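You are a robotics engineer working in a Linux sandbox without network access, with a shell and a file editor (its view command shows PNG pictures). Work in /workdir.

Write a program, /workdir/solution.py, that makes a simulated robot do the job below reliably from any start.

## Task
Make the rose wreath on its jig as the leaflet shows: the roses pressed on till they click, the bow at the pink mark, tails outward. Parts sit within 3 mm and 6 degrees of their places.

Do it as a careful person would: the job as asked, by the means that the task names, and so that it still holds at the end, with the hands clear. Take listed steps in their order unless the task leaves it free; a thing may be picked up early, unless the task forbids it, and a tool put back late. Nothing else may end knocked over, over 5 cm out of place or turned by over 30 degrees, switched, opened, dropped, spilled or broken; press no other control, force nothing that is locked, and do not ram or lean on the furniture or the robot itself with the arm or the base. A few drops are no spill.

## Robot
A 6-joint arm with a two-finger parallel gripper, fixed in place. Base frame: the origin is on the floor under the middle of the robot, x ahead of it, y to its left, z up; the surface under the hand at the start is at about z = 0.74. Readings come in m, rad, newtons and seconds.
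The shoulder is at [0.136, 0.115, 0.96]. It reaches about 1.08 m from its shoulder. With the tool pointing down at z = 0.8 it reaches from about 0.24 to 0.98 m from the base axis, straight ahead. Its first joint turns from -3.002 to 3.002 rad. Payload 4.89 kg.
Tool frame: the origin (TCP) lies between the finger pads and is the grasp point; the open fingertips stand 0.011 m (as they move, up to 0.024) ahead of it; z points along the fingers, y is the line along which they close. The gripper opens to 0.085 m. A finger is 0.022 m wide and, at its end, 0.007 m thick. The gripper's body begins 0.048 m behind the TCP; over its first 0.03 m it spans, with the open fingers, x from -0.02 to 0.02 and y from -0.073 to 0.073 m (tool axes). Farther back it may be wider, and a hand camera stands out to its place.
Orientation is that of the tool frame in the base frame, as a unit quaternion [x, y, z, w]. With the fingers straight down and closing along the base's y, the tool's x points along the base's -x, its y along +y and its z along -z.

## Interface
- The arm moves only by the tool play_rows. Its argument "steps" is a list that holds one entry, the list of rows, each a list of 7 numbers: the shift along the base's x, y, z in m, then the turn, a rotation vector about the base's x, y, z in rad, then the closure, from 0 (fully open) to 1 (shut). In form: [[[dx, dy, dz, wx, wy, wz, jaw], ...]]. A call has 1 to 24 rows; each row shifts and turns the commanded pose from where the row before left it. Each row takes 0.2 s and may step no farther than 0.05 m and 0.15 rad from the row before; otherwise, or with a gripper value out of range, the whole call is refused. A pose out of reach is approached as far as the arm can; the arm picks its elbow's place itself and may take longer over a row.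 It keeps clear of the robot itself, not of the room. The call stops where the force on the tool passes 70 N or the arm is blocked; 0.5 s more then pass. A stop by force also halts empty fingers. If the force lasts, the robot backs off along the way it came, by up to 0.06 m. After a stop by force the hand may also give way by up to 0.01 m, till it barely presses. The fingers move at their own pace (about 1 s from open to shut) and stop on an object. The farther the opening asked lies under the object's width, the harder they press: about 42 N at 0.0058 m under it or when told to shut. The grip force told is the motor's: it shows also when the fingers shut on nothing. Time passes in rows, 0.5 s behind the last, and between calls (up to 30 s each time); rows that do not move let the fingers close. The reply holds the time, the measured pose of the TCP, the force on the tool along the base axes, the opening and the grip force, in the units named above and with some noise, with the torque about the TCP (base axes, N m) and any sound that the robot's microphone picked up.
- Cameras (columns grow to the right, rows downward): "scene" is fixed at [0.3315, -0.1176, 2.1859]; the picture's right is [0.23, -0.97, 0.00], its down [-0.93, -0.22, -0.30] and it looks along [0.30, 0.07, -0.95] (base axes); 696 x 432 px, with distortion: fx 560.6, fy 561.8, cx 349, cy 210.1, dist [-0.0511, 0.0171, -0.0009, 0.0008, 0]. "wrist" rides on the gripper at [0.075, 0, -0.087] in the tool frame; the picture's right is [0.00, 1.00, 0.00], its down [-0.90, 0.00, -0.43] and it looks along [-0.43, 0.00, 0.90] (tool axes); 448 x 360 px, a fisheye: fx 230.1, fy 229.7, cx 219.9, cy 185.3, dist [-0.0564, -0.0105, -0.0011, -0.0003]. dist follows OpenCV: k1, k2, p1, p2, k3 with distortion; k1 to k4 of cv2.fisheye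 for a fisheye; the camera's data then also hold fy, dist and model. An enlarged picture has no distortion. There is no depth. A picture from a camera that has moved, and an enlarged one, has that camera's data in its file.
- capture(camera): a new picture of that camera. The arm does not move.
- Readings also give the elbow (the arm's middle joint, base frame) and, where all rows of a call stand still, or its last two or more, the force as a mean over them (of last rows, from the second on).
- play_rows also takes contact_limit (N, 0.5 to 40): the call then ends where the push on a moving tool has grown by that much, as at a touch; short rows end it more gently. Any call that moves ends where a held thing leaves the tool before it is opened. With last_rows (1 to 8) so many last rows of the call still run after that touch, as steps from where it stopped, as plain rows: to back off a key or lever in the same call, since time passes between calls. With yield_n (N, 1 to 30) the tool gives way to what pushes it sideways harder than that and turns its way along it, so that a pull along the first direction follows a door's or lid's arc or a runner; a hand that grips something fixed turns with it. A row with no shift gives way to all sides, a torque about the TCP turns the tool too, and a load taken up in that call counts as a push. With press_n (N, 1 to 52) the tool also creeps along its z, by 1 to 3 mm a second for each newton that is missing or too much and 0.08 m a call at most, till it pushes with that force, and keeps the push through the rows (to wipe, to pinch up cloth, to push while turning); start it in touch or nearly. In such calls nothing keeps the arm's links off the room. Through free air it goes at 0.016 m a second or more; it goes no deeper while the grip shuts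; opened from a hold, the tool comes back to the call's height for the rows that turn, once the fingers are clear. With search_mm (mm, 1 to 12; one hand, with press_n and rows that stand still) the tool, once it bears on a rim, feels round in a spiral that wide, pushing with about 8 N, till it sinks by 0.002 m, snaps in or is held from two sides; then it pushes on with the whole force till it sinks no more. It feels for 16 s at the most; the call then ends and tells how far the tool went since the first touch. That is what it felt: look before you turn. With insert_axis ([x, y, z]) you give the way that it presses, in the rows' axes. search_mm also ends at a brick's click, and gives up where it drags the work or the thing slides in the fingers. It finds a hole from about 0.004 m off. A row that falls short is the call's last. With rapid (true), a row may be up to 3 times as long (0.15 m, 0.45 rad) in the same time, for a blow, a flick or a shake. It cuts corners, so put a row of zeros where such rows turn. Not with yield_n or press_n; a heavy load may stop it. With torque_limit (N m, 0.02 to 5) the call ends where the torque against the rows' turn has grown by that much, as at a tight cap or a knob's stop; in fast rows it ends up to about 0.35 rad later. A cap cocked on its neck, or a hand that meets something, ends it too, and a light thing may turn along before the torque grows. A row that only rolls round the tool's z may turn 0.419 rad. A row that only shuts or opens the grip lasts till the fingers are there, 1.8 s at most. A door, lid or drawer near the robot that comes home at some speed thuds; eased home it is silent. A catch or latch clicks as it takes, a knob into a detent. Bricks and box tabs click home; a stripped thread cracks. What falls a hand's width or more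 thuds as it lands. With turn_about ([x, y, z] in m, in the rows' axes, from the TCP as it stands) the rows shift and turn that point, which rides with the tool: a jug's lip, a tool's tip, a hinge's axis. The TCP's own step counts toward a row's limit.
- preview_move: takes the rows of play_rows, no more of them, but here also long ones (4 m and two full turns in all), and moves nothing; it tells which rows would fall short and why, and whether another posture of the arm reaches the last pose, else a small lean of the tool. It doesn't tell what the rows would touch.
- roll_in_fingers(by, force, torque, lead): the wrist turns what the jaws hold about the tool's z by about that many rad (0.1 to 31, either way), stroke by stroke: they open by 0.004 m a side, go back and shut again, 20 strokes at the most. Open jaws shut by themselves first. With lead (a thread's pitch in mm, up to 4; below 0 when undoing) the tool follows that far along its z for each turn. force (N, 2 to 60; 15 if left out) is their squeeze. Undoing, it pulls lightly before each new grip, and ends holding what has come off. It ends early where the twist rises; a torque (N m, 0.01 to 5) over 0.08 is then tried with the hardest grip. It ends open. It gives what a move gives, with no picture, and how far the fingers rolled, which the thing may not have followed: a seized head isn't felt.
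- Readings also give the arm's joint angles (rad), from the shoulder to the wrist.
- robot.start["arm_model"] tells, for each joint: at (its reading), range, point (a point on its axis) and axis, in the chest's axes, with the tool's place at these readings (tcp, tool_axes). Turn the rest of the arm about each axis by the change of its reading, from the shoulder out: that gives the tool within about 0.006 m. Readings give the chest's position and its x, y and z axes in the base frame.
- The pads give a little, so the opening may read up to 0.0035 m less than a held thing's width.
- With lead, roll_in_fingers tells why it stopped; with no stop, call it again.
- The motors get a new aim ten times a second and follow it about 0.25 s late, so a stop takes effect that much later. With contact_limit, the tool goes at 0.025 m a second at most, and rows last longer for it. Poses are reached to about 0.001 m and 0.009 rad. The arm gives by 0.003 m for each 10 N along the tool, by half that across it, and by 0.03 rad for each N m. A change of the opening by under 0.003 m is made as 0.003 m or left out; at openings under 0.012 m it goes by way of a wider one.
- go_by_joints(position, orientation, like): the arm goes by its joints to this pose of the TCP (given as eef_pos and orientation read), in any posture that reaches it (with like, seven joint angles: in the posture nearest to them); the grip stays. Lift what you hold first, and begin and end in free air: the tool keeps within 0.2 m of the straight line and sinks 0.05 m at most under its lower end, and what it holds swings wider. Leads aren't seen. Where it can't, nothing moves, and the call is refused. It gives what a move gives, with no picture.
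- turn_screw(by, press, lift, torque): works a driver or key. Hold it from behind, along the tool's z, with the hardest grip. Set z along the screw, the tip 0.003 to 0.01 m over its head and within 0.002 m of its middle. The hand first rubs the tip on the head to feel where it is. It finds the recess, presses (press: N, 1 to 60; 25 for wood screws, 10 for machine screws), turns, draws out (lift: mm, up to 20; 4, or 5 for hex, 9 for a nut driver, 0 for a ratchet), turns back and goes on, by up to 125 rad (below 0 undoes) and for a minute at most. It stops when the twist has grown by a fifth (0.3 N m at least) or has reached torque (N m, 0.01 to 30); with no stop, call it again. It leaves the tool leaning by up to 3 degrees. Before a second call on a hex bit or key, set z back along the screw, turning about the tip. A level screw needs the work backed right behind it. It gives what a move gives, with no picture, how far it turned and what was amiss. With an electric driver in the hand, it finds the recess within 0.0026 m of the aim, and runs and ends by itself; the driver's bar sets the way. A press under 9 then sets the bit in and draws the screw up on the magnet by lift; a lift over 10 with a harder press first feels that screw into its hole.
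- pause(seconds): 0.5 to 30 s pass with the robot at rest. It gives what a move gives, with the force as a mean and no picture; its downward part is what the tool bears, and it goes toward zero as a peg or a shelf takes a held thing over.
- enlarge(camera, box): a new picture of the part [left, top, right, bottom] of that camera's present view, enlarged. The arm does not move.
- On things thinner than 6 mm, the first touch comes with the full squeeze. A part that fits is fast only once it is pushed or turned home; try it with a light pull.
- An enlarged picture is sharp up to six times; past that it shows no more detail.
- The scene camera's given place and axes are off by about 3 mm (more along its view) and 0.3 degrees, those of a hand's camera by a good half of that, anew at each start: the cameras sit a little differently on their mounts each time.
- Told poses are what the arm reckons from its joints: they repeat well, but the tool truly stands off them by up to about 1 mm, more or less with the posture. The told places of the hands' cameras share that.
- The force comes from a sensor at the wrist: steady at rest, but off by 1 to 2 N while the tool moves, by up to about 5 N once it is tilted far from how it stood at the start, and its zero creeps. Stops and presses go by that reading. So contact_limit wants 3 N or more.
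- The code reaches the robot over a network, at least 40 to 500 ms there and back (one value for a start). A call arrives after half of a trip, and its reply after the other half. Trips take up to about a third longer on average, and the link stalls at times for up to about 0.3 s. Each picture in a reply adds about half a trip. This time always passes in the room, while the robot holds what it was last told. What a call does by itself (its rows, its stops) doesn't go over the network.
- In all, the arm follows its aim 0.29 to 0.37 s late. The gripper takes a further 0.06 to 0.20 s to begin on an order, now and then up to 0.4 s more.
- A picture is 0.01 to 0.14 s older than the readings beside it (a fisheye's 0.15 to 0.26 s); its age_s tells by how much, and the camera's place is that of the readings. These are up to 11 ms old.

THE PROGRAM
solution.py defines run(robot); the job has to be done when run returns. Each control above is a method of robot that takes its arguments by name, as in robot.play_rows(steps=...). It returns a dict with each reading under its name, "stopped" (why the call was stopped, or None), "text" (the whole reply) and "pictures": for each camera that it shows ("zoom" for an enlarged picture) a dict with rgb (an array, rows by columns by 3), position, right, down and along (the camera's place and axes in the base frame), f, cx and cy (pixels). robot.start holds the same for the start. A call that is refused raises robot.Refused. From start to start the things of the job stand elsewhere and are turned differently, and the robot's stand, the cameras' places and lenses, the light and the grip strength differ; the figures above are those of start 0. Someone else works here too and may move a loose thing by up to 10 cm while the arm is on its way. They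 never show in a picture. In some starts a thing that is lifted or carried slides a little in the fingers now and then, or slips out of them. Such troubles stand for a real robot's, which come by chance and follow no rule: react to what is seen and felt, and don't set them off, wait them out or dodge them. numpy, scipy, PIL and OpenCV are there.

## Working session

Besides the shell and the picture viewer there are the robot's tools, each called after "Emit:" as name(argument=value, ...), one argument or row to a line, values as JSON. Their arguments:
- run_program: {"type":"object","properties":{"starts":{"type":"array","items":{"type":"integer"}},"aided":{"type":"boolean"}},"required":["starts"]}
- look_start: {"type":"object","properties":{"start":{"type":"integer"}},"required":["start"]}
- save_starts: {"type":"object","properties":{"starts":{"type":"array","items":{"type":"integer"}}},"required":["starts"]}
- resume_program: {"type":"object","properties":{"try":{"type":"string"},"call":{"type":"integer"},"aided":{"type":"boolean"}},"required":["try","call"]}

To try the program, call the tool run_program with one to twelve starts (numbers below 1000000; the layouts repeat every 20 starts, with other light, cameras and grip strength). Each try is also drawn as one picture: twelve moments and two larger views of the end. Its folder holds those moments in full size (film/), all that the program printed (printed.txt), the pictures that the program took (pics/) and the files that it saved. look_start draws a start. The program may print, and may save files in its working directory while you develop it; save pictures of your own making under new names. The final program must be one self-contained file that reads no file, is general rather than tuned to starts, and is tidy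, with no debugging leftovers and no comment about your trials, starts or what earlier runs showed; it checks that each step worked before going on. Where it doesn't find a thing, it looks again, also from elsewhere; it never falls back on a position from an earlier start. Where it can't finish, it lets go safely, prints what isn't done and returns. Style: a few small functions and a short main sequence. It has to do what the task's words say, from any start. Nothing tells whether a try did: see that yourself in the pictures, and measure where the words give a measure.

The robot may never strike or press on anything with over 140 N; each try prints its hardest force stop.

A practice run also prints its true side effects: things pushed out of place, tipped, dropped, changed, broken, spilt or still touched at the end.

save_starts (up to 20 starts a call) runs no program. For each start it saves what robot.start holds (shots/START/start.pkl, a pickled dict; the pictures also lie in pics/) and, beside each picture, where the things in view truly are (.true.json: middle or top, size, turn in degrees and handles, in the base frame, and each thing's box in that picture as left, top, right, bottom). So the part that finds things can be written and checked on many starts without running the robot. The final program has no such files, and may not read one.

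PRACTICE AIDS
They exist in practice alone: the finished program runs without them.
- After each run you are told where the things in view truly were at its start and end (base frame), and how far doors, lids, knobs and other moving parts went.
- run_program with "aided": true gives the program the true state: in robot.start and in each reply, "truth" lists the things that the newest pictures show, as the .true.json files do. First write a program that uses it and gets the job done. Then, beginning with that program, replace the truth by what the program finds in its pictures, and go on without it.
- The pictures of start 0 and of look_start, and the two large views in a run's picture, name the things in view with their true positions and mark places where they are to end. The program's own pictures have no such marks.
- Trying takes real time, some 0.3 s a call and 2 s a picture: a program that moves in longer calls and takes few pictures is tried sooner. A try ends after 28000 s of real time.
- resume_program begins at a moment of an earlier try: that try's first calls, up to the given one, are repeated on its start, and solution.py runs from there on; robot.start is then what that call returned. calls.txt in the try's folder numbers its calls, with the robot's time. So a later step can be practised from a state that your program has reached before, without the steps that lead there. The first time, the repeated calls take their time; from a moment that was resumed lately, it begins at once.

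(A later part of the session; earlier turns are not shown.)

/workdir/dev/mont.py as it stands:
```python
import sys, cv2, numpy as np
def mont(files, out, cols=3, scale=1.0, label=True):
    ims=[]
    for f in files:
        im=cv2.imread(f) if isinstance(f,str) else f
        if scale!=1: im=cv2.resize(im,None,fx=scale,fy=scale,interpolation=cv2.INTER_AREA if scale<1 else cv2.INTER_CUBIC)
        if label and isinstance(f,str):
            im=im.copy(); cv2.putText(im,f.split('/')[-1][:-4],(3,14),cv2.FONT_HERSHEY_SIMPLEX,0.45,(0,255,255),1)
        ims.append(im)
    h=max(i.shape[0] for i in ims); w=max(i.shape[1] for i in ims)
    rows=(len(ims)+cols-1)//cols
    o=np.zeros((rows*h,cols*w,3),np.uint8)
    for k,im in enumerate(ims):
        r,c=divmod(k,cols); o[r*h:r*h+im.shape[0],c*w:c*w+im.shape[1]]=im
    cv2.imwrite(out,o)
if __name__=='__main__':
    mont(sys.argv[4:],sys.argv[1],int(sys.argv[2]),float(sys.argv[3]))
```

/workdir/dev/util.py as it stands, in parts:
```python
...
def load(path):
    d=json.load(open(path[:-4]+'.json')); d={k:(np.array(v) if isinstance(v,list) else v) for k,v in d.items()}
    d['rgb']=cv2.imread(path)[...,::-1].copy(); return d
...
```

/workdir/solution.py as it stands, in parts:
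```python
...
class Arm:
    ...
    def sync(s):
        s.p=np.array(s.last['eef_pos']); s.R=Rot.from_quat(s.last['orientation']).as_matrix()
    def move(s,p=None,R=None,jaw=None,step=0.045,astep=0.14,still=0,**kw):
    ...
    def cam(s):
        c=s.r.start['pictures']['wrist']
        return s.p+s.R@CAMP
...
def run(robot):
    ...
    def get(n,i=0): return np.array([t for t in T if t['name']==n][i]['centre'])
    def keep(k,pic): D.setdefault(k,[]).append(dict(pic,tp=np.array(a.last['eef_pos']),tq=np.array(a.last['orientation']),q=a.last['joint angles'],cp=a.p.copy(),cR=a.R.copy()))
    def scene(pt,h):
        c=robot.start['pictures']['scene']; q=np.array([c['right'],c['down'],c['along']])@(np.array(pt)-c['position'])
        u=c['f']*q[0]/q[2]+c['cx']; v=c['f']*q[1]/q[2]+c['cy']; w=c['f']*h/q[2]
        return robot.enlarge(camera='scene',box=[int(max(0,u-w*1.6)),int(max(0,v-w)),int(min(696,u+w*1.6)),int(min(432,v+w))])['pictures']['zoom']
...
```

```bash
cd /workdir; mkdir -p src; cat > src/10_core.py <<'EOF'
"""Builds the rose wreath on its jig.

Everything is reckoned in the jig's frame: origin under the middle of the disc, x away from
the pink mark, y to the left, z up from the floor. Poses are 4 x 4 matrices, lengths metres.
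"""
from dataclasses import dataclass, field

import cv2
import numpy as np
from scipy import ndimage
from scipy.optimize import least_squares
from scipy.spatial.transform import Rotation

# The workplace.
TABLE, JIG_TOP, JIG_RADIUS = 0.74, 0.752, 0.127
TABLE_X, TABLE_Y = (-0.44, 0.36), (-0.53, 0.53)
BACK_WALL, LEFT_WALL, COUNTER_Y, COUNTER_TOP = 0.367, 0.537, -0.55, 0.97
LEAFLET_FOOT, LEAFLET_HEAD, LEAFLET_HALF = np.array([0.172, 0, TABLE]), np.array([0.365, 0, 1.005]), 0.21
MARK = np.array([[-0.057, 0, 0], [-0.0207, -0.02, 0], [-0.0207, 0.02, 0]])

# The robot.
UPPER_ARM, FOREARM, SIDE_STEP, WRIST_LINK, HAND_LENGTH = 0.425, 0.392, 0.134, 0.1, 0.242
JOINT_LOW = np.array([-2.9, -1.5, 0.12, -1.0, 0.35, -2.97])
JOINT_HIGH = np.array([2.9, 1.85, 2.75, 4.2, 2.8, 2.97])
FULL_OPENING = 0.0853
CAMERA_PITCH = 0.4444
X, Y, Z = np.eye(3)


class Trouble(Exception):
    """A step did not go as planned."""


# ---------------------------------------------------------------- geometry

def shift(*offset):
    pose = np.eye(4)
    pose[:3, 3] = np.ravel(offset)
    return pose


def turn(axis, angle=1.0):
    pose = np.eye(4)
    pose[:3, :3] = cv2.Rodrigues(np.asarray(axis, float) * angle)[0]
    return pose


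def inverse(pose):
    return np.linalg.inv(pose)


def apply(pose, points):
    return np.asarray(points) @ pose[:3, :3].T + pose[:3, 3]


def unit(vector):
    return vector / np.linalg.norm(vector, axis=-1, keepdims=True)


def wrap(angle, period=2 * np.pi):
    return (angle + period / 2) % period - period / 2


def heading(vector):
    return np.arctan2(vector[1], vector[0])


def polar(radius, angle, z=0.0):
    return np.stack(np.broadcast_arrays(radius * np.cos(angle), radius * np.sin(angle), z), -1)


def nudge(step):
    """The pose of a shift and a rotation vector, six numbers."""
    return shift(step[:3]) @ turn(step[3:6])


def difference(start, end):
    """The shift and rotation vector that lead from one pose to another."""
    return np.r_[end[:3, 3] - start[:3, 3], Rotation.from_matrix(end[:3, :3] @ start[:3, :3].T).as_rotvec()]


def advance(pose, step):
    result = turn(step[3:]) @ pose
    result[:3, 3] = pose[:3, 3] + step[:3]
    return result


def hand_pose(point, yaw, lean=0.0, roll=0.0):
    """Fingers down with the camera trailing the heading yaw, leant to point ahead, rolled to point left."""
    return shift(point) @ turn(Z, yaw) @ turn(X, roll) @ turn(Y, np.pi - lean)


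# ---------------------------------------------------------------- kinematics and clearance

def chain(base, q):
    """The tool's pose and the joints' places (shoulder, elbow, three of the wrist) at angles q."""
    ahead, left = polar(1, q[0]), polar(1, q[0] + np.pi / 2)
    elbow = UPPER_ARM * (ahead * np.sin(q[1]) + Z * np.cos(q[1]))
    wrist1 = elbow + FOREARM * (ahead * np.sin(q[1] + q[2]) + Z * np.cos(q[1] + q[2]))
    pitch = q[1] + q[2] - q[3]
    link = ahead * np.cos(pitch) - Z * np.sin(pitch)
    wrist2 = wrist1 + SIDE_STEP * left
    wrist3 = wrist2 + WRIST_LINK * link
    along = np.cross(left, link) * np.sin(q[4]) + left * np.cos(q[4])
    tool = shift(wrist3 + HAND_LENGTH * along)
    tool[:3, :3] = np.c_[-link, np.cross(link, along), along]
    places = [SIDE_STEP * left, elbow + SIDE_STEP * left, elbow, wrist1, wrist2, wrist3]
    return base @ tool @ turn(Z, q[5]), apply(base, places)


def solve(base, pose):
    """The joint angles, elbow up, that give the tool this pose; None if it is out of reach."""
    tool = inverse(base) @ pose
    along = tool[:3, 2]
    wrist3 = tool[:3, 3] - HAND_LENGTH * along
    if np.hypot(*wrist3[:2]) < 2 * SIDE_STEP:
        return None
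    pan = heading(wrist3) - np.arcsin(SIDE_STEP / np.hypot(*wrist3[:2]))
    ahead, left = polar(1, pan), polar(1, pan + np.pi / 2)
    link = unit(np.cross(along, left))
    wrist1 = wrist3 - WRIST_LINK * link
    out, up = wrist1 @ ahead, wrist1[2]
    bend = (out ** 2 + up ** 2 - UPPER_ARM ** 2 - FOREARM ** 2) / (2 * UPPER_ARM * FOREARM)
    if abs(bend) > 1:
        return None
    elbow = np.arccos(bend)
    lift = np.arctan2(out, up) - np.arctan2(FOREARM * np.sin(elbow), UPPER_ARM + FOREARM * bend)
    q = np.array([pan, lift, elbow, lift + elbow - np.arctan2(-link[2], link @ ahead), np.arccos(along @ left),
                  np.arctan2(tool[:3, 0] @ np.cross(link, along), -tool[:3, 0] @ link)])
    return q if np.all((q > JOINT_LOW) & (q < JOINT_HIGH)) else None


def fingertip(opening):
    """How far the fingertips stand ahead of the TCP."""
    return np.sqrt(0.0572 ** 2 - (opening / 2 - 0.006) ** 2) - 0.0332


def hand_balls(opening):
    """Balls (x, y, z, radius) in the tool's frame that cover the hand."""
    tip, half = fingertip(opening), opening / 2
    balls = [[0.085, 0, -0.104, 0.023], [0.055, 0, -0.118, 0.015], [-0.046, 0, -0.097, 0.016],
             [-0.046, 0, -0.125, 0.016], [0, 0, -0.075, 0.03], [0, 0, -0.11, 0.042], [0, 0, -0.15, 0.042],
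             [0, 0, -0.19, 0.042]]
    for side in (-1, 1):
        balls += [[x, side * (half + 0.0037), tip - back, 0.0037]
                  for x in (-0.0075, 0, 0.0075) for back in (0.0037, 0.012)]
        balls += [[x, side * (half + 0.006), tip - 0.024, 0.007] for x in (-0.005, 0.005)]
        balls += [[0, side * (half + 0.012), tip - 0.045, 0.016], [0, side * (0.046 + half / 4), -0.07, 0.02]]
    return np.array(balls)


def arm_balls(places):
    """Balls that cover the arm's links, from the joints' places."""
    shoulder, outer_elbow, elbow, wrist1, wrist2, wrist3 = places
    runs = [(shoulder, outer_elbow, 4, 0.07), (elbow, wrist1, 7, 0.055), (wrist1, wrist2, 3, 0.055),
            (wrist2, wrist3, 3, 0.055), (wrist1, wrist1 - 0.2 * (wrist2 - wrist1), 2, 0.05)]
    return np.vstack([np.c_[np.linspace(a, b, n), np.full(n, radius)] for a, b, n, radius in runs])


def outside(*overshoots):
    """The distance to a box-like body, from how far a point lies beyond each of its faces."""
    over = np.stack(np.broadcast_arrays(*overshoots))
    return np.linalg.norm(np.maximum(over, 0), axis=0) + np.minimum(over.max(0), 0)


def room_gap(balls, leaflet_y):
    """The least distance of the balls from the walls, the counter and the leaflet."""
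    x, y, z, radius = balls.T
    face = np.cross(LEAFLET_HEAD - LEAFLET_FOOT, Y)
    leaflet = outside((balls[:, :3] - LEAFLET_FOOT) @ unit(face), abs(y - leaflet_y.mean()) - np.ptp(leaflet_y) / 2)
    gaps = [BACK_WALL - x, LEFT_WALL - y, outside(y - COUNTER_Y, z - COUNTER_TOP), leaflet]
    return (np.min(gaps, 0) - radius).min()


def things_gap(balls, posts):
    """The least distance of the balls from upright cylinders (x, y, top, radius)."""
    if not len(posts):
        return np.inf
    apart = np.linalg.norm(balls[:, None, :2] - posts[:, :2], axis=-1) - posts[:, 3]
    return (outside(apart, balls[:, 2:3] - posts[:, 2]) - balls[:, 3:]).min()


# ---------------------------------------------------------------- pictures

class Picture:
    """A picture and the pose of its camera (x right, y down, z along)."""

    def __init__(self, data, pose):
        self.data, self.pose, self.eye = data, pose, pose[:3, 3]
        self.rgb = data["rgb"].astype(np.float32)
        self.focal = np.array([data["f"], data.get("fy", data["f"])])
        self.middle = np.array([data["cx"], data["cy"]])

    def project(self, points):
        local = (np.asarray(points) - self.eye) @ self.pose[:3, :3]
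        flat = local[..., :2] / np.maximum(local[..., 2:], 1e-4)
        if "dist" in self.data:
            k, radius = self.data["dist"], np.linalg.norm(flat, axis=-1, keepdims=True) + 1e-9
            bent = np.arctan(radius) if self.data["model"] == "fisheye" else radius
            flat = flat * bent * (1 + k[0] * bent ** 2 + k[1] * bent ** 4) / radius
        return flat * self.focal + self.middle

    def rays(self, pixels):
        """The lines of sight through pixels of an enlarged picture."""
        flat = (np.asarray(pixels) - self.middle) / self.focal
        return unit(np.concatenate([flat, np.ones_like(flat[..., :1])], -1) @ self.pose[:3, :3].T)

    def on_plane(self, pixels, point, normal=Z):
        rays = self.rays(pixels)
        return self.eye + rays * ((point - self.eye) @ normal / (rays @ normal))[..., None]

    def sample(self, points, layer=None):
        """The colours (or a layer's values) seen at a two-dimensional array of points; 0 out of view."""
        pixels = np.clip(self.project(points), -9, 2000).astype(np.float32)
        return cv2.remap(self.rgb if layer is None else layer, pixels[..., 0], pixels[..., 1], cv2.INTER_LINEAR)


def grid(pose, half, step):
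    """A raster of points in the xy plane of a pose."""
    half = np.broadcast_to(half, 2)
    x, y = np.meshgrid(*(np.arange(-round(h / step), round(h / step) + 1) * step for h in half), indexing="ij")
    return apply(pose, np.stack([x, y, 0 * x], -1))


def told_pose(data):
    pose = shift(data["position"])
    pose[:3, :3] = Rotation.from_matrix(np.c_[data["right"], data["down"], data["along"]]).as_matrix()
    return pose


# ---------------------------------------------------------------- the arm

class Arm:
    """Moves the robot and takes its pictures, in the jig's frame."""

    NOMINAL_MOUNT = shift(0.075, 0, -0.0865) @ turn(Y, -CAMERA_PITCH) @ turn(Z, np.pi / 2)

    def __init__(self, robot):
        self.robot, self.reading = robot, robot.start
        self.to_jig = np.eye(4)
        self.mount = self.NOMINAL_MOUNT
        self.opening = FULL_OPENING
        self.leaflet_y = np.array([-0.27, 0.27])
        self.lens = robot.start["pictures"]["wrist"]
        self.camera_bias = shift(self.lens["position"] - (self.tool @ self.mount)[:3, 3])
        self.shoulder = shift(np.add(robot.start["chest position"], robot.start["arm_model"]["point"][0]))

    @property
    def tool(self):
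        pose = shift(self.reading["eef_pos"])
        pose[:3, :3] = Rotation.from_quat(self.reading["orientation"]).as_matrix()
        return self.to_jig @ pose

    @property
    def base(self):
        return self.to_jig @ self.shoulder

    @property
    def force(self):
        return self.to_jig[:3, :3] @ self.reading["wrist_force"]

    def gap(self, pose, opening=FULL_OPENING, posts=(), floor=TABLE, q=None):
        """How far the robot stays from everything at this pose; below zero where it can't stand so."""
        q = solve(self.base, pose) if q is None else q
        if q is None:
            return -1.0
        balls = hand_balls(opening)
        balls = np.vstack([np.c_[apply(pose, balls[:, :3]), balls[:, 3]], arm_balls(chain(self.base, q)[1])])
        if (balls[:, 2] - balls[:, 3]).min() < floor:
            return -1.0
        return min(room_gap(balls, self.leaflet_y), things_gap(balls, posts))

    def follow(self, poses, rest=0, **options):
        """Plays one row for each pose, then rows at rest. Tells why it stopped early, or None."""
        rotate = self.to_jig[:3, :3].T
        closure = float(np.clip(1 - self.opening / FULL_OPENING, 0, 1))
        steps = [difference(a, b) for a, b in zip([self.tool, *poses], poses)] + [np.zeros(6)] * rest
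        rows = [[*map(float, rotate @ step[:3]), *map(float, rotate @ step[3:]), closure] for step in steps]
        for first in range(0, len(rows), 24):
            self.reading = self.robot.play_rows(steps=[rows[first:first + 24]], **options)
            if self.reading["stopped"]:
                break
        return self.reading["stopped"]

    def line(self, goal, pace=0.03, rest=0, **options):
        """Moves straight to a pose, at most pace metres a row."""
        start = self.tool
        step = difference(start, goal)
        count = int(max(np.linalg.norm(step[:3]) / pace, np.linalg.norm(step[3:]) / 0.12)) + 1
        return self.follow([advance(start, step * (k + 1) / count) for k in range(count)], rest, **options)

    def settle(self, goal):
        """Takes out what is left between the tool and a pose that it has nearly reached."""
        for _ in range(3):
            error = difference(self.tool, goal)
            if np.linalg.norm(error[:3]) < 0.00025 and np.linalg.norm(error[3:]) < 0.004:
                break
            self.line(goal, rest=1)

    def sweep(self, start, end):
        """The joint angles and poses, one for each row, of an even turn of the joints."""
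        count = int(np.abs(end - start).max() / 0.13) + 2
        while True:
            angles = np.linspace(start, end, count + 1)
            poses = [chain(self.base, q)[0] for q in angles]
            steps = np.array([difference(a, b) for a, b in zip(poses, poses[1:])])
            if np.linalg.norm(steps[:, :3], axis=1).max() < 0.043 and np.linalg.norm(steps[:, 3:], axis=1).max() < 0.135:
                return angles[1:], poses[1:]
            count += 1 + count // 8

    def travel(self, goal, floor=0.84, rest=2):
        """Goes through free air to a pose, round the room and above floor."""
        start, end = np.delete(self.reading["joint angles"], 2), solve(self.base, goal)
        if end is None:
            raise Trouble("a pose is out of reach")
        start = solve(self.base, self.tool) if solve(self.base, self.tool) is not None else start
        ends = [chain(self.base, q)[0] for q in (start, end)]
        floor = min(floor, *(self.lowest(pose) - 0.004 for pose in ends))
        margin = min(0.025, *(self.gap(pose, self.opening, q=q) - 0.004 for pose, q in zip(ends, (start, end))))
        for stops in self.detours(start, end):
            legs = [self.sweep(a, b) for a, b in zip([start, *stops], [*stops, end])]
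            angles, poses = (np.concatenate(part) for part in zip(*legs))
            if all(self.gap(pose, self.opening, floor=floor, q=q) > margin for q, pose in zip(angles, poses)):
                if self.follow(list(poses), rest):
                    raise Trouble("the arm was stopped on its way")
                return
        raise Trouble("there is no clear way to a pose")

    def detours(self, start, end):
        """Lists of stops between two postures: none, then ever farther in over the table."""
        yield []
        hub = solve(self.base, hand_pose([-0.1, 0, 1.0], heading(-self.base[:2, 3])))
        for first, second in ((0.15, 0.15), (0.35, 0.35), (0, 0.6), (0.6, 0), (0.6, 0.6), (1, 1)):
            yield [np.r_[(q + share * (hub - q))[:5], q[5]] for q, share in ((start, first), (end, second))]

    def lowest(self, pose):
        balls = hand_balls(self.opening)
        return (apply(pose, balls[:, :3])[:, 2] - balls[:, 3]).min()

    def grip(self, opening):
        """Drives the jaws to an opening and tells the one they reach."""
        self.opening = opening
        self.follow([], rest=3)
        return self.reading["opening"]

    def picture(self, data):
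        """Wraps a wrist picture, with the camera placed by the measured mount."""
        tool = self.to_jig @ inverse(self.camera_bias) @ told_pose(data) @ inverse(self.NOMINAL_MOUNT)
        picture = Picture(data, tool @ self.mount)
        picture.tool = tool
        return picture

    def look(self, point, radius):
        """An enlarged wrist picture of a ball round a point."""
        lens = Picture(self.lens, self.tool @ self.mount)
        local = apply(inverse(lens.pose), point)
        sight = unit(local)
        across = unit(np.cross(Y, sight))
        rim = radius * polar(1, np.arange(8) * np.pi / 4) @ [across, np.cross(sight, across), sight]
        pixels = lens.project(apply(lens.pose, local + rim))
        size = self.lens["rgb"].shape[1::-1]
        low, high = np.clip(pixels.min(0), 0, np.subtract(size, 20)), np.clip(pixels.max(0), 20, size)
        box = [int(round(value)) for value in (*low, *high)]
        return self.picture(self.robot.enlarge(camera="wrist", box=box)["pictures"]["zoom"])

    def view_poses(self, point, distance):
        """Poses from which the camera sees a point, each with its line of sight and the slant of that."""
        for slant in (0.0, 0.2, 0.4, 0.6, 0.8):
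            for yaw in np.arange(12) * np.pi / 6:
                for lean in {slant, max(slant - 0.3, 0)}:
                    sight = polar(np.sin(slant), yaw, -np.cos(slant))
                    pose = hand_pose(point - distance * sight, yaw, lean) @ shift(-self.mount[:3, 3])
                    yield pose, sight, slant

    def view(self, point, radius, distance=0.22, want=-Z):
        """Goes where the camera sees a point along about the wanted line of sight, and looks."""
        roll = self.reading["joint angles"][6]
        options = []
        for pose, sight, _ in self.view_poses(np.asarray(point), distance):
            q = solve(self.base, pose)
            if q is not None and q[2] > 0.3:
                options.append((np.arccos(min(sight @ want, 1)) + 0.04 * abs(q[5] - roll) + 0.04 * abs(q[5]), pose))
        for _, pose in sorted(options, key=lambda option: option[0]):
            if self.gap(pose, floor=0.82) > 0.025:
                self.travel(pose)
                return self.look(point, radius)
        raise Trouble("there is no place to look from")
EOF
cat > src/20_jig.py <<'EOF'


# ---------------------------------------------------------------- finding the jig

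def pinkness(rgb):
    return np.minimum(rgb[..., 0], rgb[..., 2]) - rgb[..., 1]


def ring_kernel(inner, outer, step):
    radius = np.linalg.norm(grid(np.eye(4), outer, step), axis=-1)
    return ((radius >= inner) & (radius <= outer)).astype(np.uint8)


def spot_mark(picture):
    """How clearly a picture shows a pink spot amid yellow wood, and where."""
    points = grid(shift(0.4, 0, JIG_TOP), (0.8, 1.1), 0.004)
    pink = pinkness(cv2.GaussianBlur(picture.sample(points), (0, 0), 1.2))
    score = pink - cv2.dilate(pink, ring_kernel(0.036, 0.055, 0.004))
    return score.max(), points[np.unravel_index(score.argmax(), score.shape)]


def edge_points(picture, layer, places, normals, reach):
    """Where a layer of the picture falls most steeply along each normal, within reach of its place."""
    offsets = np.linspace(-reach, reach, 41)
    fall = -np.gradient(picture.sample(places[:, None] + offsets[:, None] * normals[:, None], layer), axis=1)
    weight = np.maximum(fall - 0.5 * fall.max(1, keepdims=True), 0) + 1e-9
    return places + normals * (weight @ offsets / weight.sum(1))[:, None]


def mark_corners(picture, near):
    """The pixels of the pink triangle's three corners, anticlockwise from above."""
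    points = grid(shift(near), 0.05, 0.0005)
    layer = cv2.GaussianBlur(pinkness(picture.rgb), (0, 0), 0.8)
    pink = picture.sample(points, layer + 255) - 255
    level = (np.percentile(pink, 98) + np.median(pink[pink > -250])) / 2
    contours = cv2.findContours((pink > level).astype(np.uint8), cv2.RETR_EXTERNAL, cv2.CHAIN_APPROX_NONE)[0]
    outline = max(contours, key=cv2.contourArea)[:, 0]
    area, corners = cv2.minEnclosingTriangle(np.float32(points[outline[:, 1], outline[:, 0], None, :2] * 1000))
    if not 550 < area < 950:
        raise Trouble("the pink mark isn't clear")
    corners = np.c_[corners[:, 0] / 1000, np.full(3, near[2])]
    corners = corners[np.argsort(np.arctan2(*(corners - corners.mean(0)).T[1::-1]))]
    sides = []
    for a, b in zip(corners, np.roll(corners, -1, 0)):
        places = a + np.linspace(0.15, 0.85, 30)[:, None] * (b - a)
        edge = edge_points(picture, layer, places, np.tile(unit(np.cross(b - a, Z)), (30, 1)), 0.002)
        du, dv, u, v = cv2.fitLine(np.float32(picture.project(edge)), cv2.DIST_HUBER, 0, 0.01, 0.01).ravel()
        sides.append(np.cross([u, v, 1.0], [u + 100.0 * du, v + 100.0 * dv, 1.0]))
    meets = np.cross(np.roll(sides, 1, 0), sides)
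    return meets[:, :2] / meets[:, 2:]


def jig_pose(picture, near):
    """The jig's pose by the mark: of its three corners the tip is the one that puts the disc's rim right."""
    corners = picture.on_plane(mark_corners(picture, near), near)
    colour = np.log(cv2.GaussianBlur(picture.rgb, (0, 0), 1) + 10)
    yellow = colour[..., 1] - colour[..., 2]
    around = np.linspace(0, 2 * np.pi, 90)[None]
    options = []
    for tip in corners:
        pose = shift(*tip[:2], 0) @ turn(Z, heading(corners.mean(0) - tip)) @ shift(-MARK[0])
        inner, outer = (picture.sample(apply(pose, polar(JIG_RADIUS + d, around, JIG_TOP)), yellow)
                        for d in (-0.006, 0.008))
        options.append((np.median(inner - outer), pose))
    return max(options, key=lambda option: option[0])[1]


def find_jig(arm):
    """Finds the jig, first from afar and then from above, and makes its frame the arm's."""
    pictures = arm.robot.start["pictures"]
    for attempt in range(5):
        score, mark = max(spot_mark(Picture(data, told_pose(data))) for data in pictures.values())
        if score > 55:
            break
        inward = shift(*-0.1 * arm.tool[:2, 3], 0.05) if np.hypot(*arm.tool[:2, 3]) > 0.45 else shift(0, 0, 0.05)
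        arm.line(turn(Z, -0.3 * np.sign(arm.tool[1, 3])) @ inward @ arm.tool, rest=2)
        pictures = {name: arm.robot.capture(camera=name)["pictures"][name] for name in pictures}
    else:
        raise Trouble("the jig isn't in sight")
    arm.line(hand_pose([*0.95 * mark[:2], 1.02], heading(mark)), pace=0.04, rest=2)
    arm.to_jig = inverse(jig_pose(arm.look(mark, 0.17), mark))


def fingertip_pixel(picture):
    """The pixel of the middle of the shut fingers' front edge, a dark tongue against the jig."""
    layer = cv2.GaussianBlur(picture.rgb[..., 0], (0, 0), 0.7)
    edge = picture.tool @ shift(FINGER_EDGE)

    def find(places, normals, reach):
        found = edge_points(picture, -layer, apply(edge, places), np.array(normals) @ edge[:3, :3].T, reach)
        return np.median(apply(inverse(edge), found), 0)

    front = find([[0, y, 0] for y in np.linspace(-0.002, 0.002, 9)], [Z] * 9, 0.016)[2]
    left, right = (find([[0, side * 0.007, front - back] for back in np.linspace(0.004, 0.008, 9)],
                        [side * Y] * 9, 0.007)[1] for side in (-1, 1))
    front = find([[0, (left + right) / 2 + y, front] for y in np.linspace(-0.004, 0.004, 9)], [Z] * 9, 0.003)[2]
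    return picture.project(apply(edge, [0, (left + right) / 2, front]))


FINGER_EDGE = np.array([0.011, 0, 0.024])
EOF
cat > dev/rec.py <<'EOF'

import pickle
REC={}
def keep(k,pic,**kw):
    ok,buf=cv2.imencode('.png',pic.data['rgb'])
    REC.setdefault(k,[]).append(dict(data=dict(pic.data,rgb=buf),pose=pic.pose,tool=getattr(pic,'tool',None),**kw))
def dump(): pickle.dump(REC,open('REC.pkl','wb'))
EOF
cat > dev/e3.py <<'EOF'
def run(robot):
  try:
    arm=Arm(robot); find_jig(arm); REC['to_jig']=arm.to_jig
    print(np.round(arm.to_jig,4), solve(arm.base,arm.tool), arm.reading['joint angles'])
    M=MARK.mean(0)+[0,0,JIG_TOP]
    for yaw,z,back in ((0,0.95,0.0),(1.57,0.95,0.0),(-1.57,0.95,0),(-2.3,0.82,0.03),(-0.8,0.82,0.03),(0.8,0.82,0.03),(2.3,0.82,0.03),(0,0.82,0.03)):
        goal=hand_pose([*M[:2],z],yaw)@shift(-back,0,0)
        arm.travel(goal,floor=0.79); e=difference(arm.tool,goal); arm.settle(goal); print(np.round(e*1000,1),np.round(difference(arm.tool,goal)*1000,1))
        keep('mark',arm.look(M,0.035))
    arm.travel(hand_pose([0.0,0,0.83],0),floor=0.79); print(arm.grip(0)); arm.follow([],rest=2)
    keep('finger',arm.look(apply(arm.tool,FINGER_EDGE),0.02)); print(arm.grip(FULL_OPENING))
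    keep('leaflet',arm.view(np.array([0.26,0,0.87]),0.3,0.4,unit(np.array([0.7,0,-0.7]))))
    for x,y in ((-0.25,0.33),(0.13,0.33),(0.13,-0.33),(-0.25,-0.33),(-0.2,0)):
        keep('survey',arm.view(np.array([x,y,TABLE]),0.25,0.42))
    things={}
    T=arm.reading['truth']; REC['truth']=T
    for t in sorted(T,key=lambda t:heading(apply(arm.to_jig,t['centre']))):
        c=apply(arm.to_jig,t['centre'])
        if t['name'] in ('leaflet',) or 'block' in t['name']: continue
        try:
            keep(t['name'],arm.view(c,0.11 if 'arc' in t['name'] else 0.06),centre=c,truth=t)
        except Trouble as e: print(t['name'],c,e)
  finally: dump()
EOF
cat src/10_core.py src/20_jig.py dev/rec.py dev/e3.py > solution.py
cat > /tmp/b.py <<'EOF'
exec(open('/workdir/solution.py').read())
for i in range(20):
    s=pickle.load(open(f'shots/{i}/start.pkl','rb'))
    class R: start=s
    a=Arm(R); q=solve(a.base,a.tool)
    if i<4 or q is None: print(q,s['joint angles'], None if q is None else np.abs(chain(a.base,q)[0]-a.tool).max())
EOF
python3 /tmp/b.py
```

```text
[-0.58576553  0.18880575  1.56787388  1.75667963  1.57079633 -0.58576553] [-0.585, 0.188, 0.0, 1.567, 1.756, 1.571, -0.586] 1.7966356280608493e-16
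[0.20881915 0.04569425 1.93733265 1.9830269  1.57079633 0.20881915] [0.209, 0.045, 0.0, 1.937, 1.983, 1.571, 0.208] 6.5799306598667e-17
[ 0.01463267 -0.03439883  1.84984413  1.81544529  1.57079633  0.01463267] [0.014, -0.035, 0.0, 1.85, 1.817, 1.571, 0.014] 6.122578469286396e-17
[ 0.3569871  -0.18017508  1.86992584  1.68975075  1.57079633  0.3569871 ] [0.356, -0.18, 0.0, 1.869, 1.689, 1.571, 0.358] 5.73718822236785e-17
```

Emit:
run_program(
  starts=[0,14],
  aided=true,
)

```text
start 0: the program ran to its end; ended at 139 s after 90 calls; force stops 0; side effects: none; picture: runs/005_start0/film.png
truly, at the start (base frame, m): dowelled boxwood arc middle [0.647, 0.173, 0.763], turned 1.0 degrees; plain boxwood arc middle [0.766, 0.19, 0.751], turned 3.0 degrees; dowelled boxwood arc middle [0.493, -0.221, 0.763], turned 11.0 degrees; plain boxwood arc middle [0.68, -0.325, 0.751], turned 9.0 degrees; leaf collar middle [0.865, 0.146, 0.746], turned -97.0 degrees; leaf collar middle [0.998, 0.259, 0.746], turned 0.0 degrees; leaf collar middle [0.816, -0.312, 0.746], turned -3.0 degrees; leaf collar middle [0.919, -0.364, 0.746], turned -5.0 degrees; berry pick middle [0.939, 0.208, 0.752], turned -154.0 degrees; berry pick middle [0.749, 0.371, 0.756], turned -83.0 degrees; bow pick middle [0.805, -0.496, 0.773], turned -72.0 degrees; rose head middle [0.515, 0.15, 0.761], turned 41.0 degrees; rose head middle [0.556, 0.345, 0.761], turned -165.0 degrees; rose head middle [0.531, -0.378, 0.761], turned -32.0 degrees; rose head middle [0.917, -0.471, 0.761], turned 33.0 degrees
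truly, at the end (base frame, m): dowelled boxwood arc middle [0.647, 0.173, 0.763], turned 1.0 degrees; plain boxwood arc middle [0.766, 0.19, 0.751], turned 3.0 degrees; dowelled boxwood arc middle [0.493, -0.221, 0.763], turned 11.0 degrees; plain boxwood arc middle [0.68, -0.325, 0.751], turned 9.0 degrees; leaf collar middle [0.865, 0.146, 0.746], turned -97.0 degrees; leaf collar middle [0.998, 0.259, 0.746], turned 0.0 degrees; leaf collar middle [0.816, -0.312, 0.746], turned -3.0 degrees; leaf collar middle [0.919, -0.364, 0.746], turned -5.0 degrees; berry pick middle [0.939, 0.208, 0.752], turned -154.0 degrees; berry pick middle [0.749, 0.371, 0.756], turned -83.0 degrees; bow pick middle [0.805, -0.496, 0.773], turned -72.0 degrees; rose head middle [0.515, 0.15, 0.761], turned 41.0 degrees; rose head middle [0.556, 0.345, 0.761], turned -165.0 degrees; rose head middle [0.531, -0.378, 0.761], turned -32.0 degrees; rose head middle [0.917, -0.471, 0.761], turned 33.0 degrees; berry block middle [0.85, 0.382, 0.754], turned -90.0 degrees
[[ 1.00e+00  6.00e-04  0.00e+00 -7.58e-01]
 [-6.00e-04  1.00e+00  0.00e+00  5.12e-02]
 [ 0.00e+00  0.00e+00  1.00e+00  0.00e+00]
 [ 0.00e+00  0.00e+00  0.00e+00  1.00e+00]] [-0.29170943  0.32737304  1.50173352  1.8271709   1.57130233 -0.21966804] [-0.291, 0.328, 0.0, 1.501, 1.827, 1.571, -0.222]
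[-0.5  0.7  0.5  6.  -0.  -1.4] [ 0.8  0.   0.5  2.   8.  -1.4]
[-0.6  0.2  0.3  1.4  1.4  6.9] [ 0.1  0.4  0.3  1.4  1.4 -0.2]
[-0.   0.4  0.2  4.2  1.4  1.4] [0.3 0.6 0.1 2.8 2.8 1.4]
[ 0.  -0.4 -0.6 -3.5  2.8 -7.3] [-0.3  0.5 -0.6 -2.6  1.   1.7]
[ 0.3 -0.3  0.3  7.4 -3.1 -2.8] [ 0.  -0.8 -0.8  5.   6.6 -2.8]
[-0.1  0.9  0.6  6.3  0.5  1.3] [ 0.4 -0.3  0.8  5.5  2.3  1.3]
[-0.3  0.1 -0.5  2.8 -3.5 -6.8] [ 0.2 -0.5 -0.4  5.5 -2.5  2.1]
[ 0.4 -0.5  0.6  6.   2.  -1.4] [ 0.4 -0.1  0.3 -4.   0.   6.6]
0.0
0.0853

start 14: the program ran to its end; ended at 155 s after 90 calls; force stops 0; side effects: none; picture: runs/005_start14/film.png
truly, at the start (base frame, m): dowelled boxwood arc middle [0.58, -0.107, 0.763], turned 14.0 degrees; plain boxwood arc middle [0.596, -0.381, 0.751], turned -95.0 degrees; dowelled boxwood arc middle [0.177, -0.627, 0.763], turned -139.0 degrees; plain boxwood arc middle [0.251, -0.526, 0.751], turned 35.0 degrees; leaf collar middle [0.625, -0.58, 0.746], turned -140.0 degrees; leaf collar middle [0.72, -0.474, 0.748], turned 143.0 degrees; leaf collar middle [0.383, -0.785, 0.746], turned -117.0 degrees; leaf collar middle [0.319, -0.931, 0.746], turned 75.0 degrees; berry pick middle [0.801, -0.515, 0.756], turned -72.0 degrees; berry pick middle [0.742, -0.48, 0.761], turned 121.0 degrees; bow pick middle [0.217, -0.83, 0.773], turned -138.0 degrees; rose head middle [0.339, -0.452, 0.761], turned 24.0 degrees; rose head middle [0.704, -0.28, 0.761], turned -142.0 degrees; rose head middle [0.07, -0.718, 0.761], turned 138.0 degrees; rose head middle [0.048, -0.83, 0.761], turned 123.0 degrees; bow block middle [0.23, -0.845, 0.754], turned -138.0 degrees
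truly, at the end (base frame, m): dowelled boxwood arc middle [0.58, -0.107, 0.763], turned 14.0 degrees; plain boxwood arc middle [0.596, -0.381, 0.751], turned -95.0 degrees; dowelled boxwood arc middle [0.177, -0.627, 0.763], turned -139.0 degrees; plain boxwood arc middle [0.251, -0.526, 0.751], turned 35.0 degrees; leaf collar middle [0.625, -0.58, 0.746], turned -140.0 degrees; leaf collar middle [0.72, -0.474, 0.748], turned 143.0 degrees; leaf collar middle [0.383, -0.785, 0.746], turned -117.0 degrees; leaf collar middle [0.319, -0.931, 0.746], turned 75.0 degrees; berry pick middle [0.801, -0.515, 0.756], turned -72.0 degrees; berry pick middle [0.742, -0.48, 0.761], turned 121.0 degrees; bow pick middle [0.217, -0.83, 0.773], turned -138.0 degrees; rose head middle [0.339, -0.452, 0.761], turned 24.0 degrees; rose head middle [0.704, -0.28, 0.761], turned -142.0 degrees; rose head middle [0.07, -0.718, 0.761], turned 138.0 degrees; rose head middle [0.048, -0.83, 0.761], turned 123.0 degrees; bow block middle [0.23, -0.845, 0.754], turned -138.0 degrees
[[ 0.711  -0.7032  0.     -0.7583]
 [ 0.7032  0.711   0.      0.1012]
 [ 0.      0.      1.      0.    ]
 [ 0.      0.      0.      1.    ]] [-1.19953028  0.41214008  1.38283874  1.7922832   1.56784093 -0.27939465] [-1.201, 0.412, 0.0, 1.384, 1.792, 1.567, -0.281]
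[ 0.7 -0.   0.4  2.9  3.4  6. ] [ 0.8  0.4  0.4  2.3 -5.6 -2.2]
[-0.2 -0.7  0.4  1.8 -0.8  1.6] [ 0.7  0.3 -0.4  1.1 -2.6  1.6]
[ 0.7 -0.2  0.   2.2 -5.2 -5. ] [ 0.5 -0.1 -0.7 -5.2 -2.2  3.2]
[-0.1 -0.4 -0.1  1.5 -4.2 -0.3] [ 0.1 -0.4 -0.3 -7.  -1.6  1.7]
[-0.1 -0.2  0.2 -6.   2.1 -0.6] [-0.1 -0.2  0.1  2.  -0.  -0.6]
[-0.1  0.5 -0.5 -0.   2.8 -1.9] [-0.5 -0.2 -0.5 -0.   2.8 -1.9]
[-0.1 -0.5  0.3  4.1  3.9  5.8] [-0.2 -0.2  0.2 -3.8  8.1 -2.6]
[-0.7 -0.1 -0.3  0.  -0.  -4.8] [-0.  -0.4 -0.4  0.  -0.  -4.8]
0.0
0.0853
```

```bash
cd /workdir; cat > dev/lib.py <<'EOF'
import glob,pickle,sys,json
sys.path.insert(0,'/workdir/dev')
from mont import mont
for _f in sorted(glob.glob('/workdir/src/[1-8]*.py')): exec(compile(open(_f).read(),_f,'exec'))
np.set_printoptions(suppress=True,linewidth=200,precision=4)
def recs(run):
    R=pickle.load(open(glob.glob(f'/workdir/runs/{run}/REC.pkl')[0],'rb'))
    for k,v in R.items():
        if isinstance(v,list) and v and isinstance(v[0],dict) and 'data' in v[0]:
            out=[]
            for d in v:
                p=Picture(dict(d['data'],rgb=cv2.imdecode(d['data']['rgb'],1)),d['pose']); p.tool=d['tool']; p.info=d; out.append(p)
            R[k]=out
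    return R
def bgr(p):
    a=p.rgb if hasattr(p,'rgb') else p
    if a.ndim==2: a=np.dstack([a]*3)
    return np.ascontiguousarray(np.clip(a,0,255).astype(np.uint8)[...,::-1])
def dots(im,uv,col=(0,255,255),r=1):
    for u in np.reshape(uv,(-1,2)): cv2.circle(im,(int(round(u[0]*16)),int(round(u[1]*16))),r*16,col,-1,cv2.LINE_AA,4)
    return im
EOF
cat > /tmp/b.py <<'EOF'
exec(open('/workdir/dev/lib.py').read())
R=recs('005_start14')
mont([bgr(p) for k in ('finger','leaflet','survey','berry pick','bow pick') for p in R[k]]+[bgr(R['leaf collar'][2]),bgr(R['plain boxwood arc'][0])],'/tmp/m.png',4,0.8)
EOF
python3 /tmp/b.py
```

```text
(no output)
```

View /tmp/m.png

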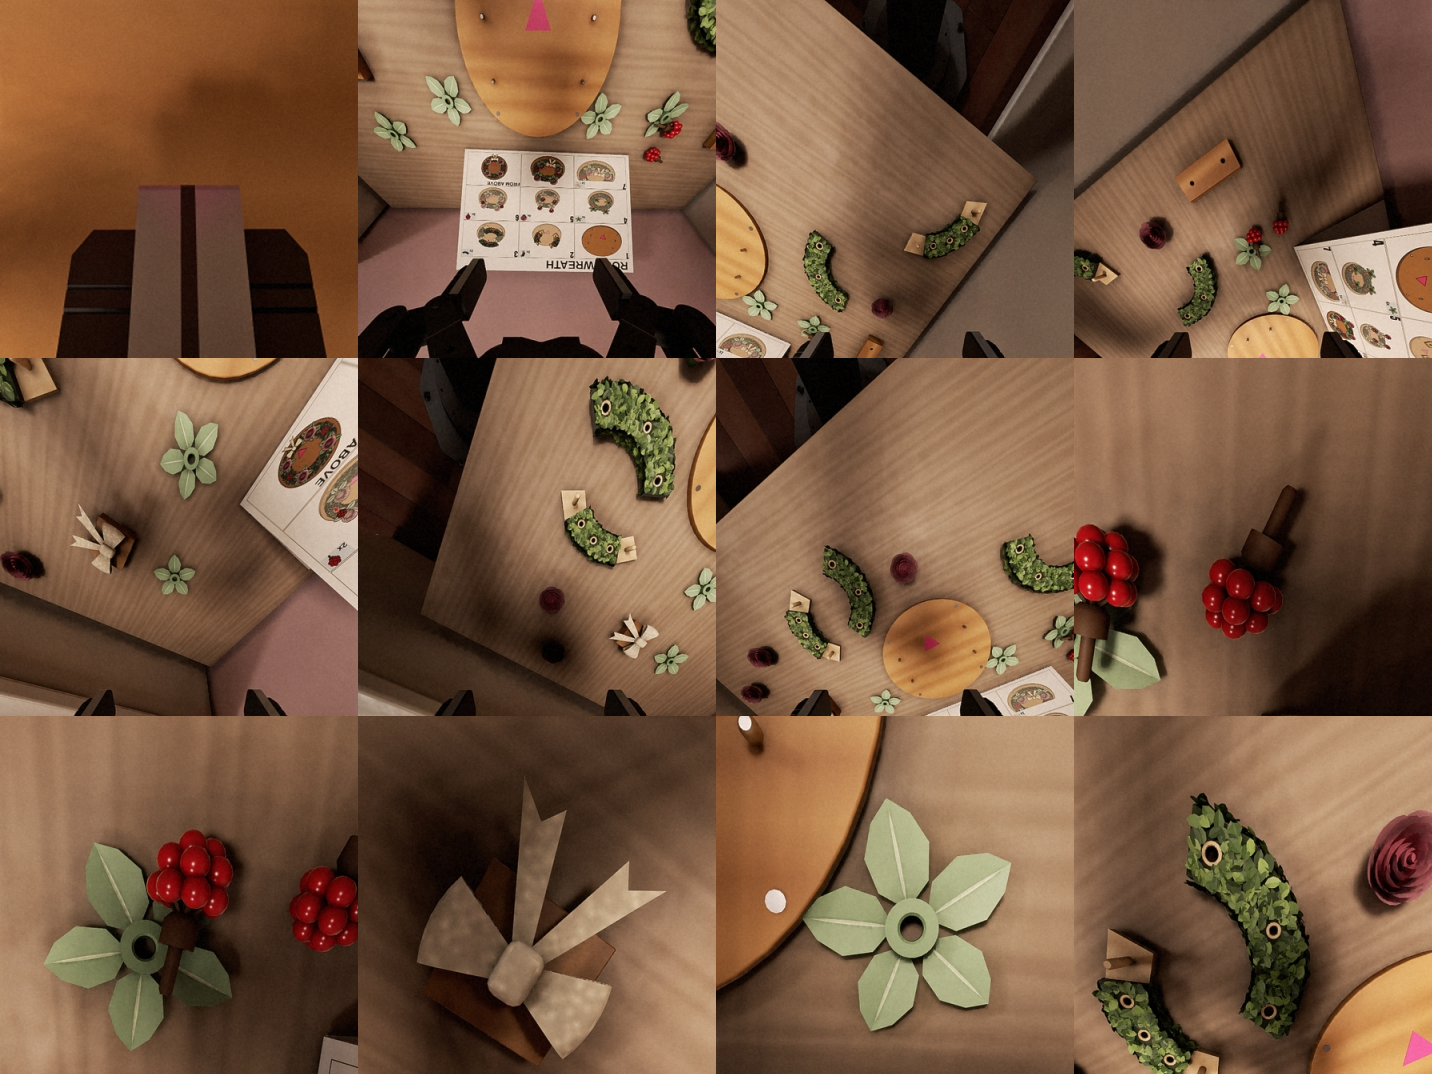

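```bash
cd /workdir; python3 - <<'EOF'
s=open('src/20_jig.py').read()
s=s[:s.index('def fingertip_pixel')]+'''def fingertip_pixel(picture):
    """The pixel where the slit between the shut fingers meets their front edge, seen against the jig."""
    rgb = cv2.GaussianBlur(picture.rgb, (0, 0), 0.8)
    edge = picture.tool @ shift(FINGER_EDGE)

    def find(layer, places, normal, reach):
        normals = np.tile(edge[:3, :3] @ normal, (len(places), 1))
        return np.median(apply(inverse(edge), edge_points(picture, layer, apply(edge, places), normals, reach)), 0)

    row = np.outer(np.linspace(-0.003, 0.003, 15), Y)
    across = grid(edge @ turn(Y, np.pi / 2) @ shift(0.008, 0, 0), (0.014, 0.012), 0.0002)
    wood = picture.sample(across, rgb[..., 1] - rgb[..., 2]).mean(1)
    front = apply(inverse(edge), across[np.gradient(ndimage.gaussian_filter1d(wood, 2)).argmin(), 0])[2]
    strip = picture.sample(apply(edge, np.outer(np.arange(-90, 91) * 0.0001, Y)[:, None]
                                 + np.outer(front - np.linspace(0.002, 0.006, 9), Z)), rgb[..., 1]).mean(1)
    slit = np.convolve(strip, np.r_[np.full(20, 0.3), np.full(12, -1), np.full(20, 0.3)], "valid")
    middle = (slit.argmax() + 25.5 - 90) * 0.0001
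    front = find(rgb[..., 2] - rgb[..., 1], row + [0, middle, front], Z, 0.002)[2]
    return picture.project(apply(edge, [0, middle, front]))


def fit_mount(arm, marks, finger):
    """Corrects the camera's mount and the jig's frame till all pictures of the mark and fingers agree."""
    near = MARK.mean(0) + JIG_TOP * Z
    pixels = []
    for picture in marks:
        corners = mark_corners(picture, near)
        pixels.append(np.roll(corners, -picture.on_plane(corners, near)[:, 0].argmin(), 0))
    tip = fingertip_pixel(finger)

    def unpack(x):
        return nudge(x[:6]), shift(x[6:9]) @ turn(Z, x[9])

    def misses(x):
        mount, jig = unpack(x)
        rows = [x[:3] / 10, x[3:6] / 30]
        targets = [apply(jig, MARK + JIG_TOP * Z)] * len(marks) + [apply(finger.tool, FINGER_EDGE)]
        for picture, seen, points in zip([*marks, finger], [*pixels, tip], targets):
            moved = Picture(picture.data, picture.pose @ mount)
            rows.append((moved.project(points) - seen).ravel() * np.linalg.norm(points - moved.eye, axis=-1).mean()
                        / moved.focal[0])
        return np.concatenate(rows) * 1000

    fit = least_squares(misses, np.zeros(10), x_scale=0.001, loss="soft_l1", f_scale=0.2)
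    return (*unpack(fit.x), fit)


FINGER_EDGE = np.array([0.011, 0, 0.024])
'''
open('src/20_jig.py','w').write(s)
EOF
cat > /tmp/b.py <<'EOF'
exec(open('/workdir/dev/lib.py').read())
ims=[]
for run in sys.argv[1:]:
    R=recs(run); f=R['finger'][0]
    m,j,fit=fit_mount(None,R['mark'],f)
    print(run,np.round(fit.x*1000,2)); print(np.round(fit.fun[6:-2].reshape(-1,6),2),fit.fun[-2:])
    ims.append(dots(bgr(f),fingertip_pixel(f)))
    P=[]
    for p in R['mark']:
        c=mark_corners(p,MARK.mean(0)+JIG_TOP*Z); q=Picture(p.data,p.pose@m); w=apply(inverse(j),q.on_plane(c,apply(j,JIG_TOP*Z))); P.append(np.roll(w,-w[:,0].argmin(),0))
    print(np.mean(P,0)*1000)
mont(ims,'/tmp/m.png',4,0.6)
EOF
python3 /tmp/b.py 005_start0 005_start14
```

```text
005_start0 [-1.02 -1.7   6.27  0.49  4.63 -3.64  0.44  0.71 -2.69  1.88]
[[ 0.08 -0.09  0.14  0.1  -0.01  0.05]
 [-0.11 -0.05 -0.22  0.05 -0.21 -0.13]
 [ 0.03  0.01  0.19 -0.04  0.2   0.11]
 [-0.15  0.04 -0.14 -0.08 -0.03  0.06]
 [-0.24  0.21 -0.1   0.17 -0.26  0.35]
 [ 0.2  -0.23  0.16 -0.08  0.02 -0.18]
 [-0.01  0.07 -0.14  0.06 -0.04 -0.03]
 [ 0.13 -0.21  0.16 -0.02  0.06 -0.01]] [ 0.2732 -0.0362]
[[-56.9219   0.0075 752.    ]
 [-20.7501 -20.0645 752.    ]
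 [-20.7477  20.0925 752.    ]]
005_start14 [-0.63 -0.38  2.73  1.87 -2.77  2.32  0.37 -1.79 -3.46 -5.47]
[[-0.2  -0.13 -0.15  0.06 -0.32  0.02]
 [ 0.13 -0.19 -0.04 -0.12 -0.05 -0.31]
 [ 0.07  0.2   0.24  0.16  0.29  0.3 ]
 [-0.37 -0.14 -0.33 -0.22 -0.22 -0.15]
 [ 0.04 -0.11  0.16 -0.08  0.02  0.03]
 [ 0.18 -0.08  0.17  0.06  0.   -0.12]
 [ 0.06  0.26 -0.07  0.21  0.04  0.07]
 [ 0.03  0.04  0.08  0.16 -0.05  0.23]] [-0.0402 -0.0288]
[[-56.904   -0.0165 752.    ]
 [-20.739  -20.0692 752.    ]
 [-20.7504  20.1    752.    ]]
```

View /tmp/m.png

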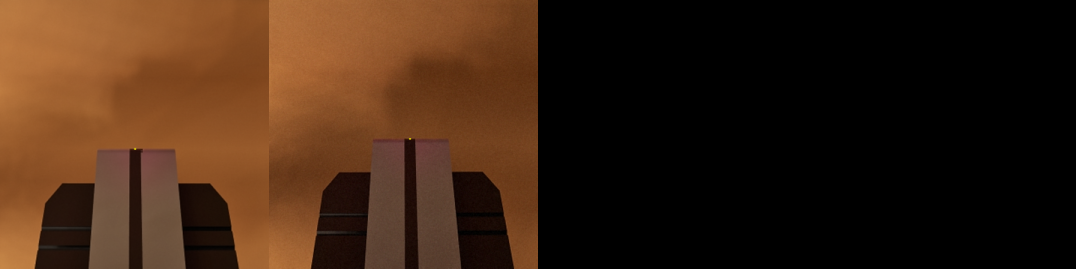

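```bash
cd /workdir; cat > dev/e4.py <<'EOF'
def run(robot):
    np.set_printoptions(suppress=True,linewidth=200,precision=1)
    arm=Arm(robot)
    g=hand_pose([0.7,-0.05,0.85],0.3); arm.travel(g,floor=0.79)
    def P(t): print(t,difference(g,arm.tool)*1000)
    P('arrive')
    for i in range(3): arm.follow([],rest=2); P('rest')
    def rel(d,n=1,rest=1):
        arm.reading=robot.play_rows(steps=[[[*(np.array(d)/n/1000),0]]*n+[[0]*7]*rest]); P(str(d))
    for ax in (0,1,2):
        d=np.zeros(6); d[ax]=0.3
        for i in range(5): rel(d)
        for i in range(5): rel(-d)
    d=np.zeros(6); d[4]=3
    for i in range(4): rel(d)
    for i in range(4): rel(-d)
    for gain in (1,0.5):
      for k in range(3):
        arm.line(shift(0.02*k-0.02,0.02,0.03)@g); arm.line(g,rest=1); P('gain %g'%gain)
        for i in range(4):
            arm.follow([advance(arm.tool,gain*difference(arm.tool,g))],rest=1); P('   ')
    for k in range(8): rel([0,0,-4,0,0,0],2)
EOF
cat src/10_core.py src/20_jig.py dev/rec.py dev/e4.py > solution.py
```

```text
(no output)
```

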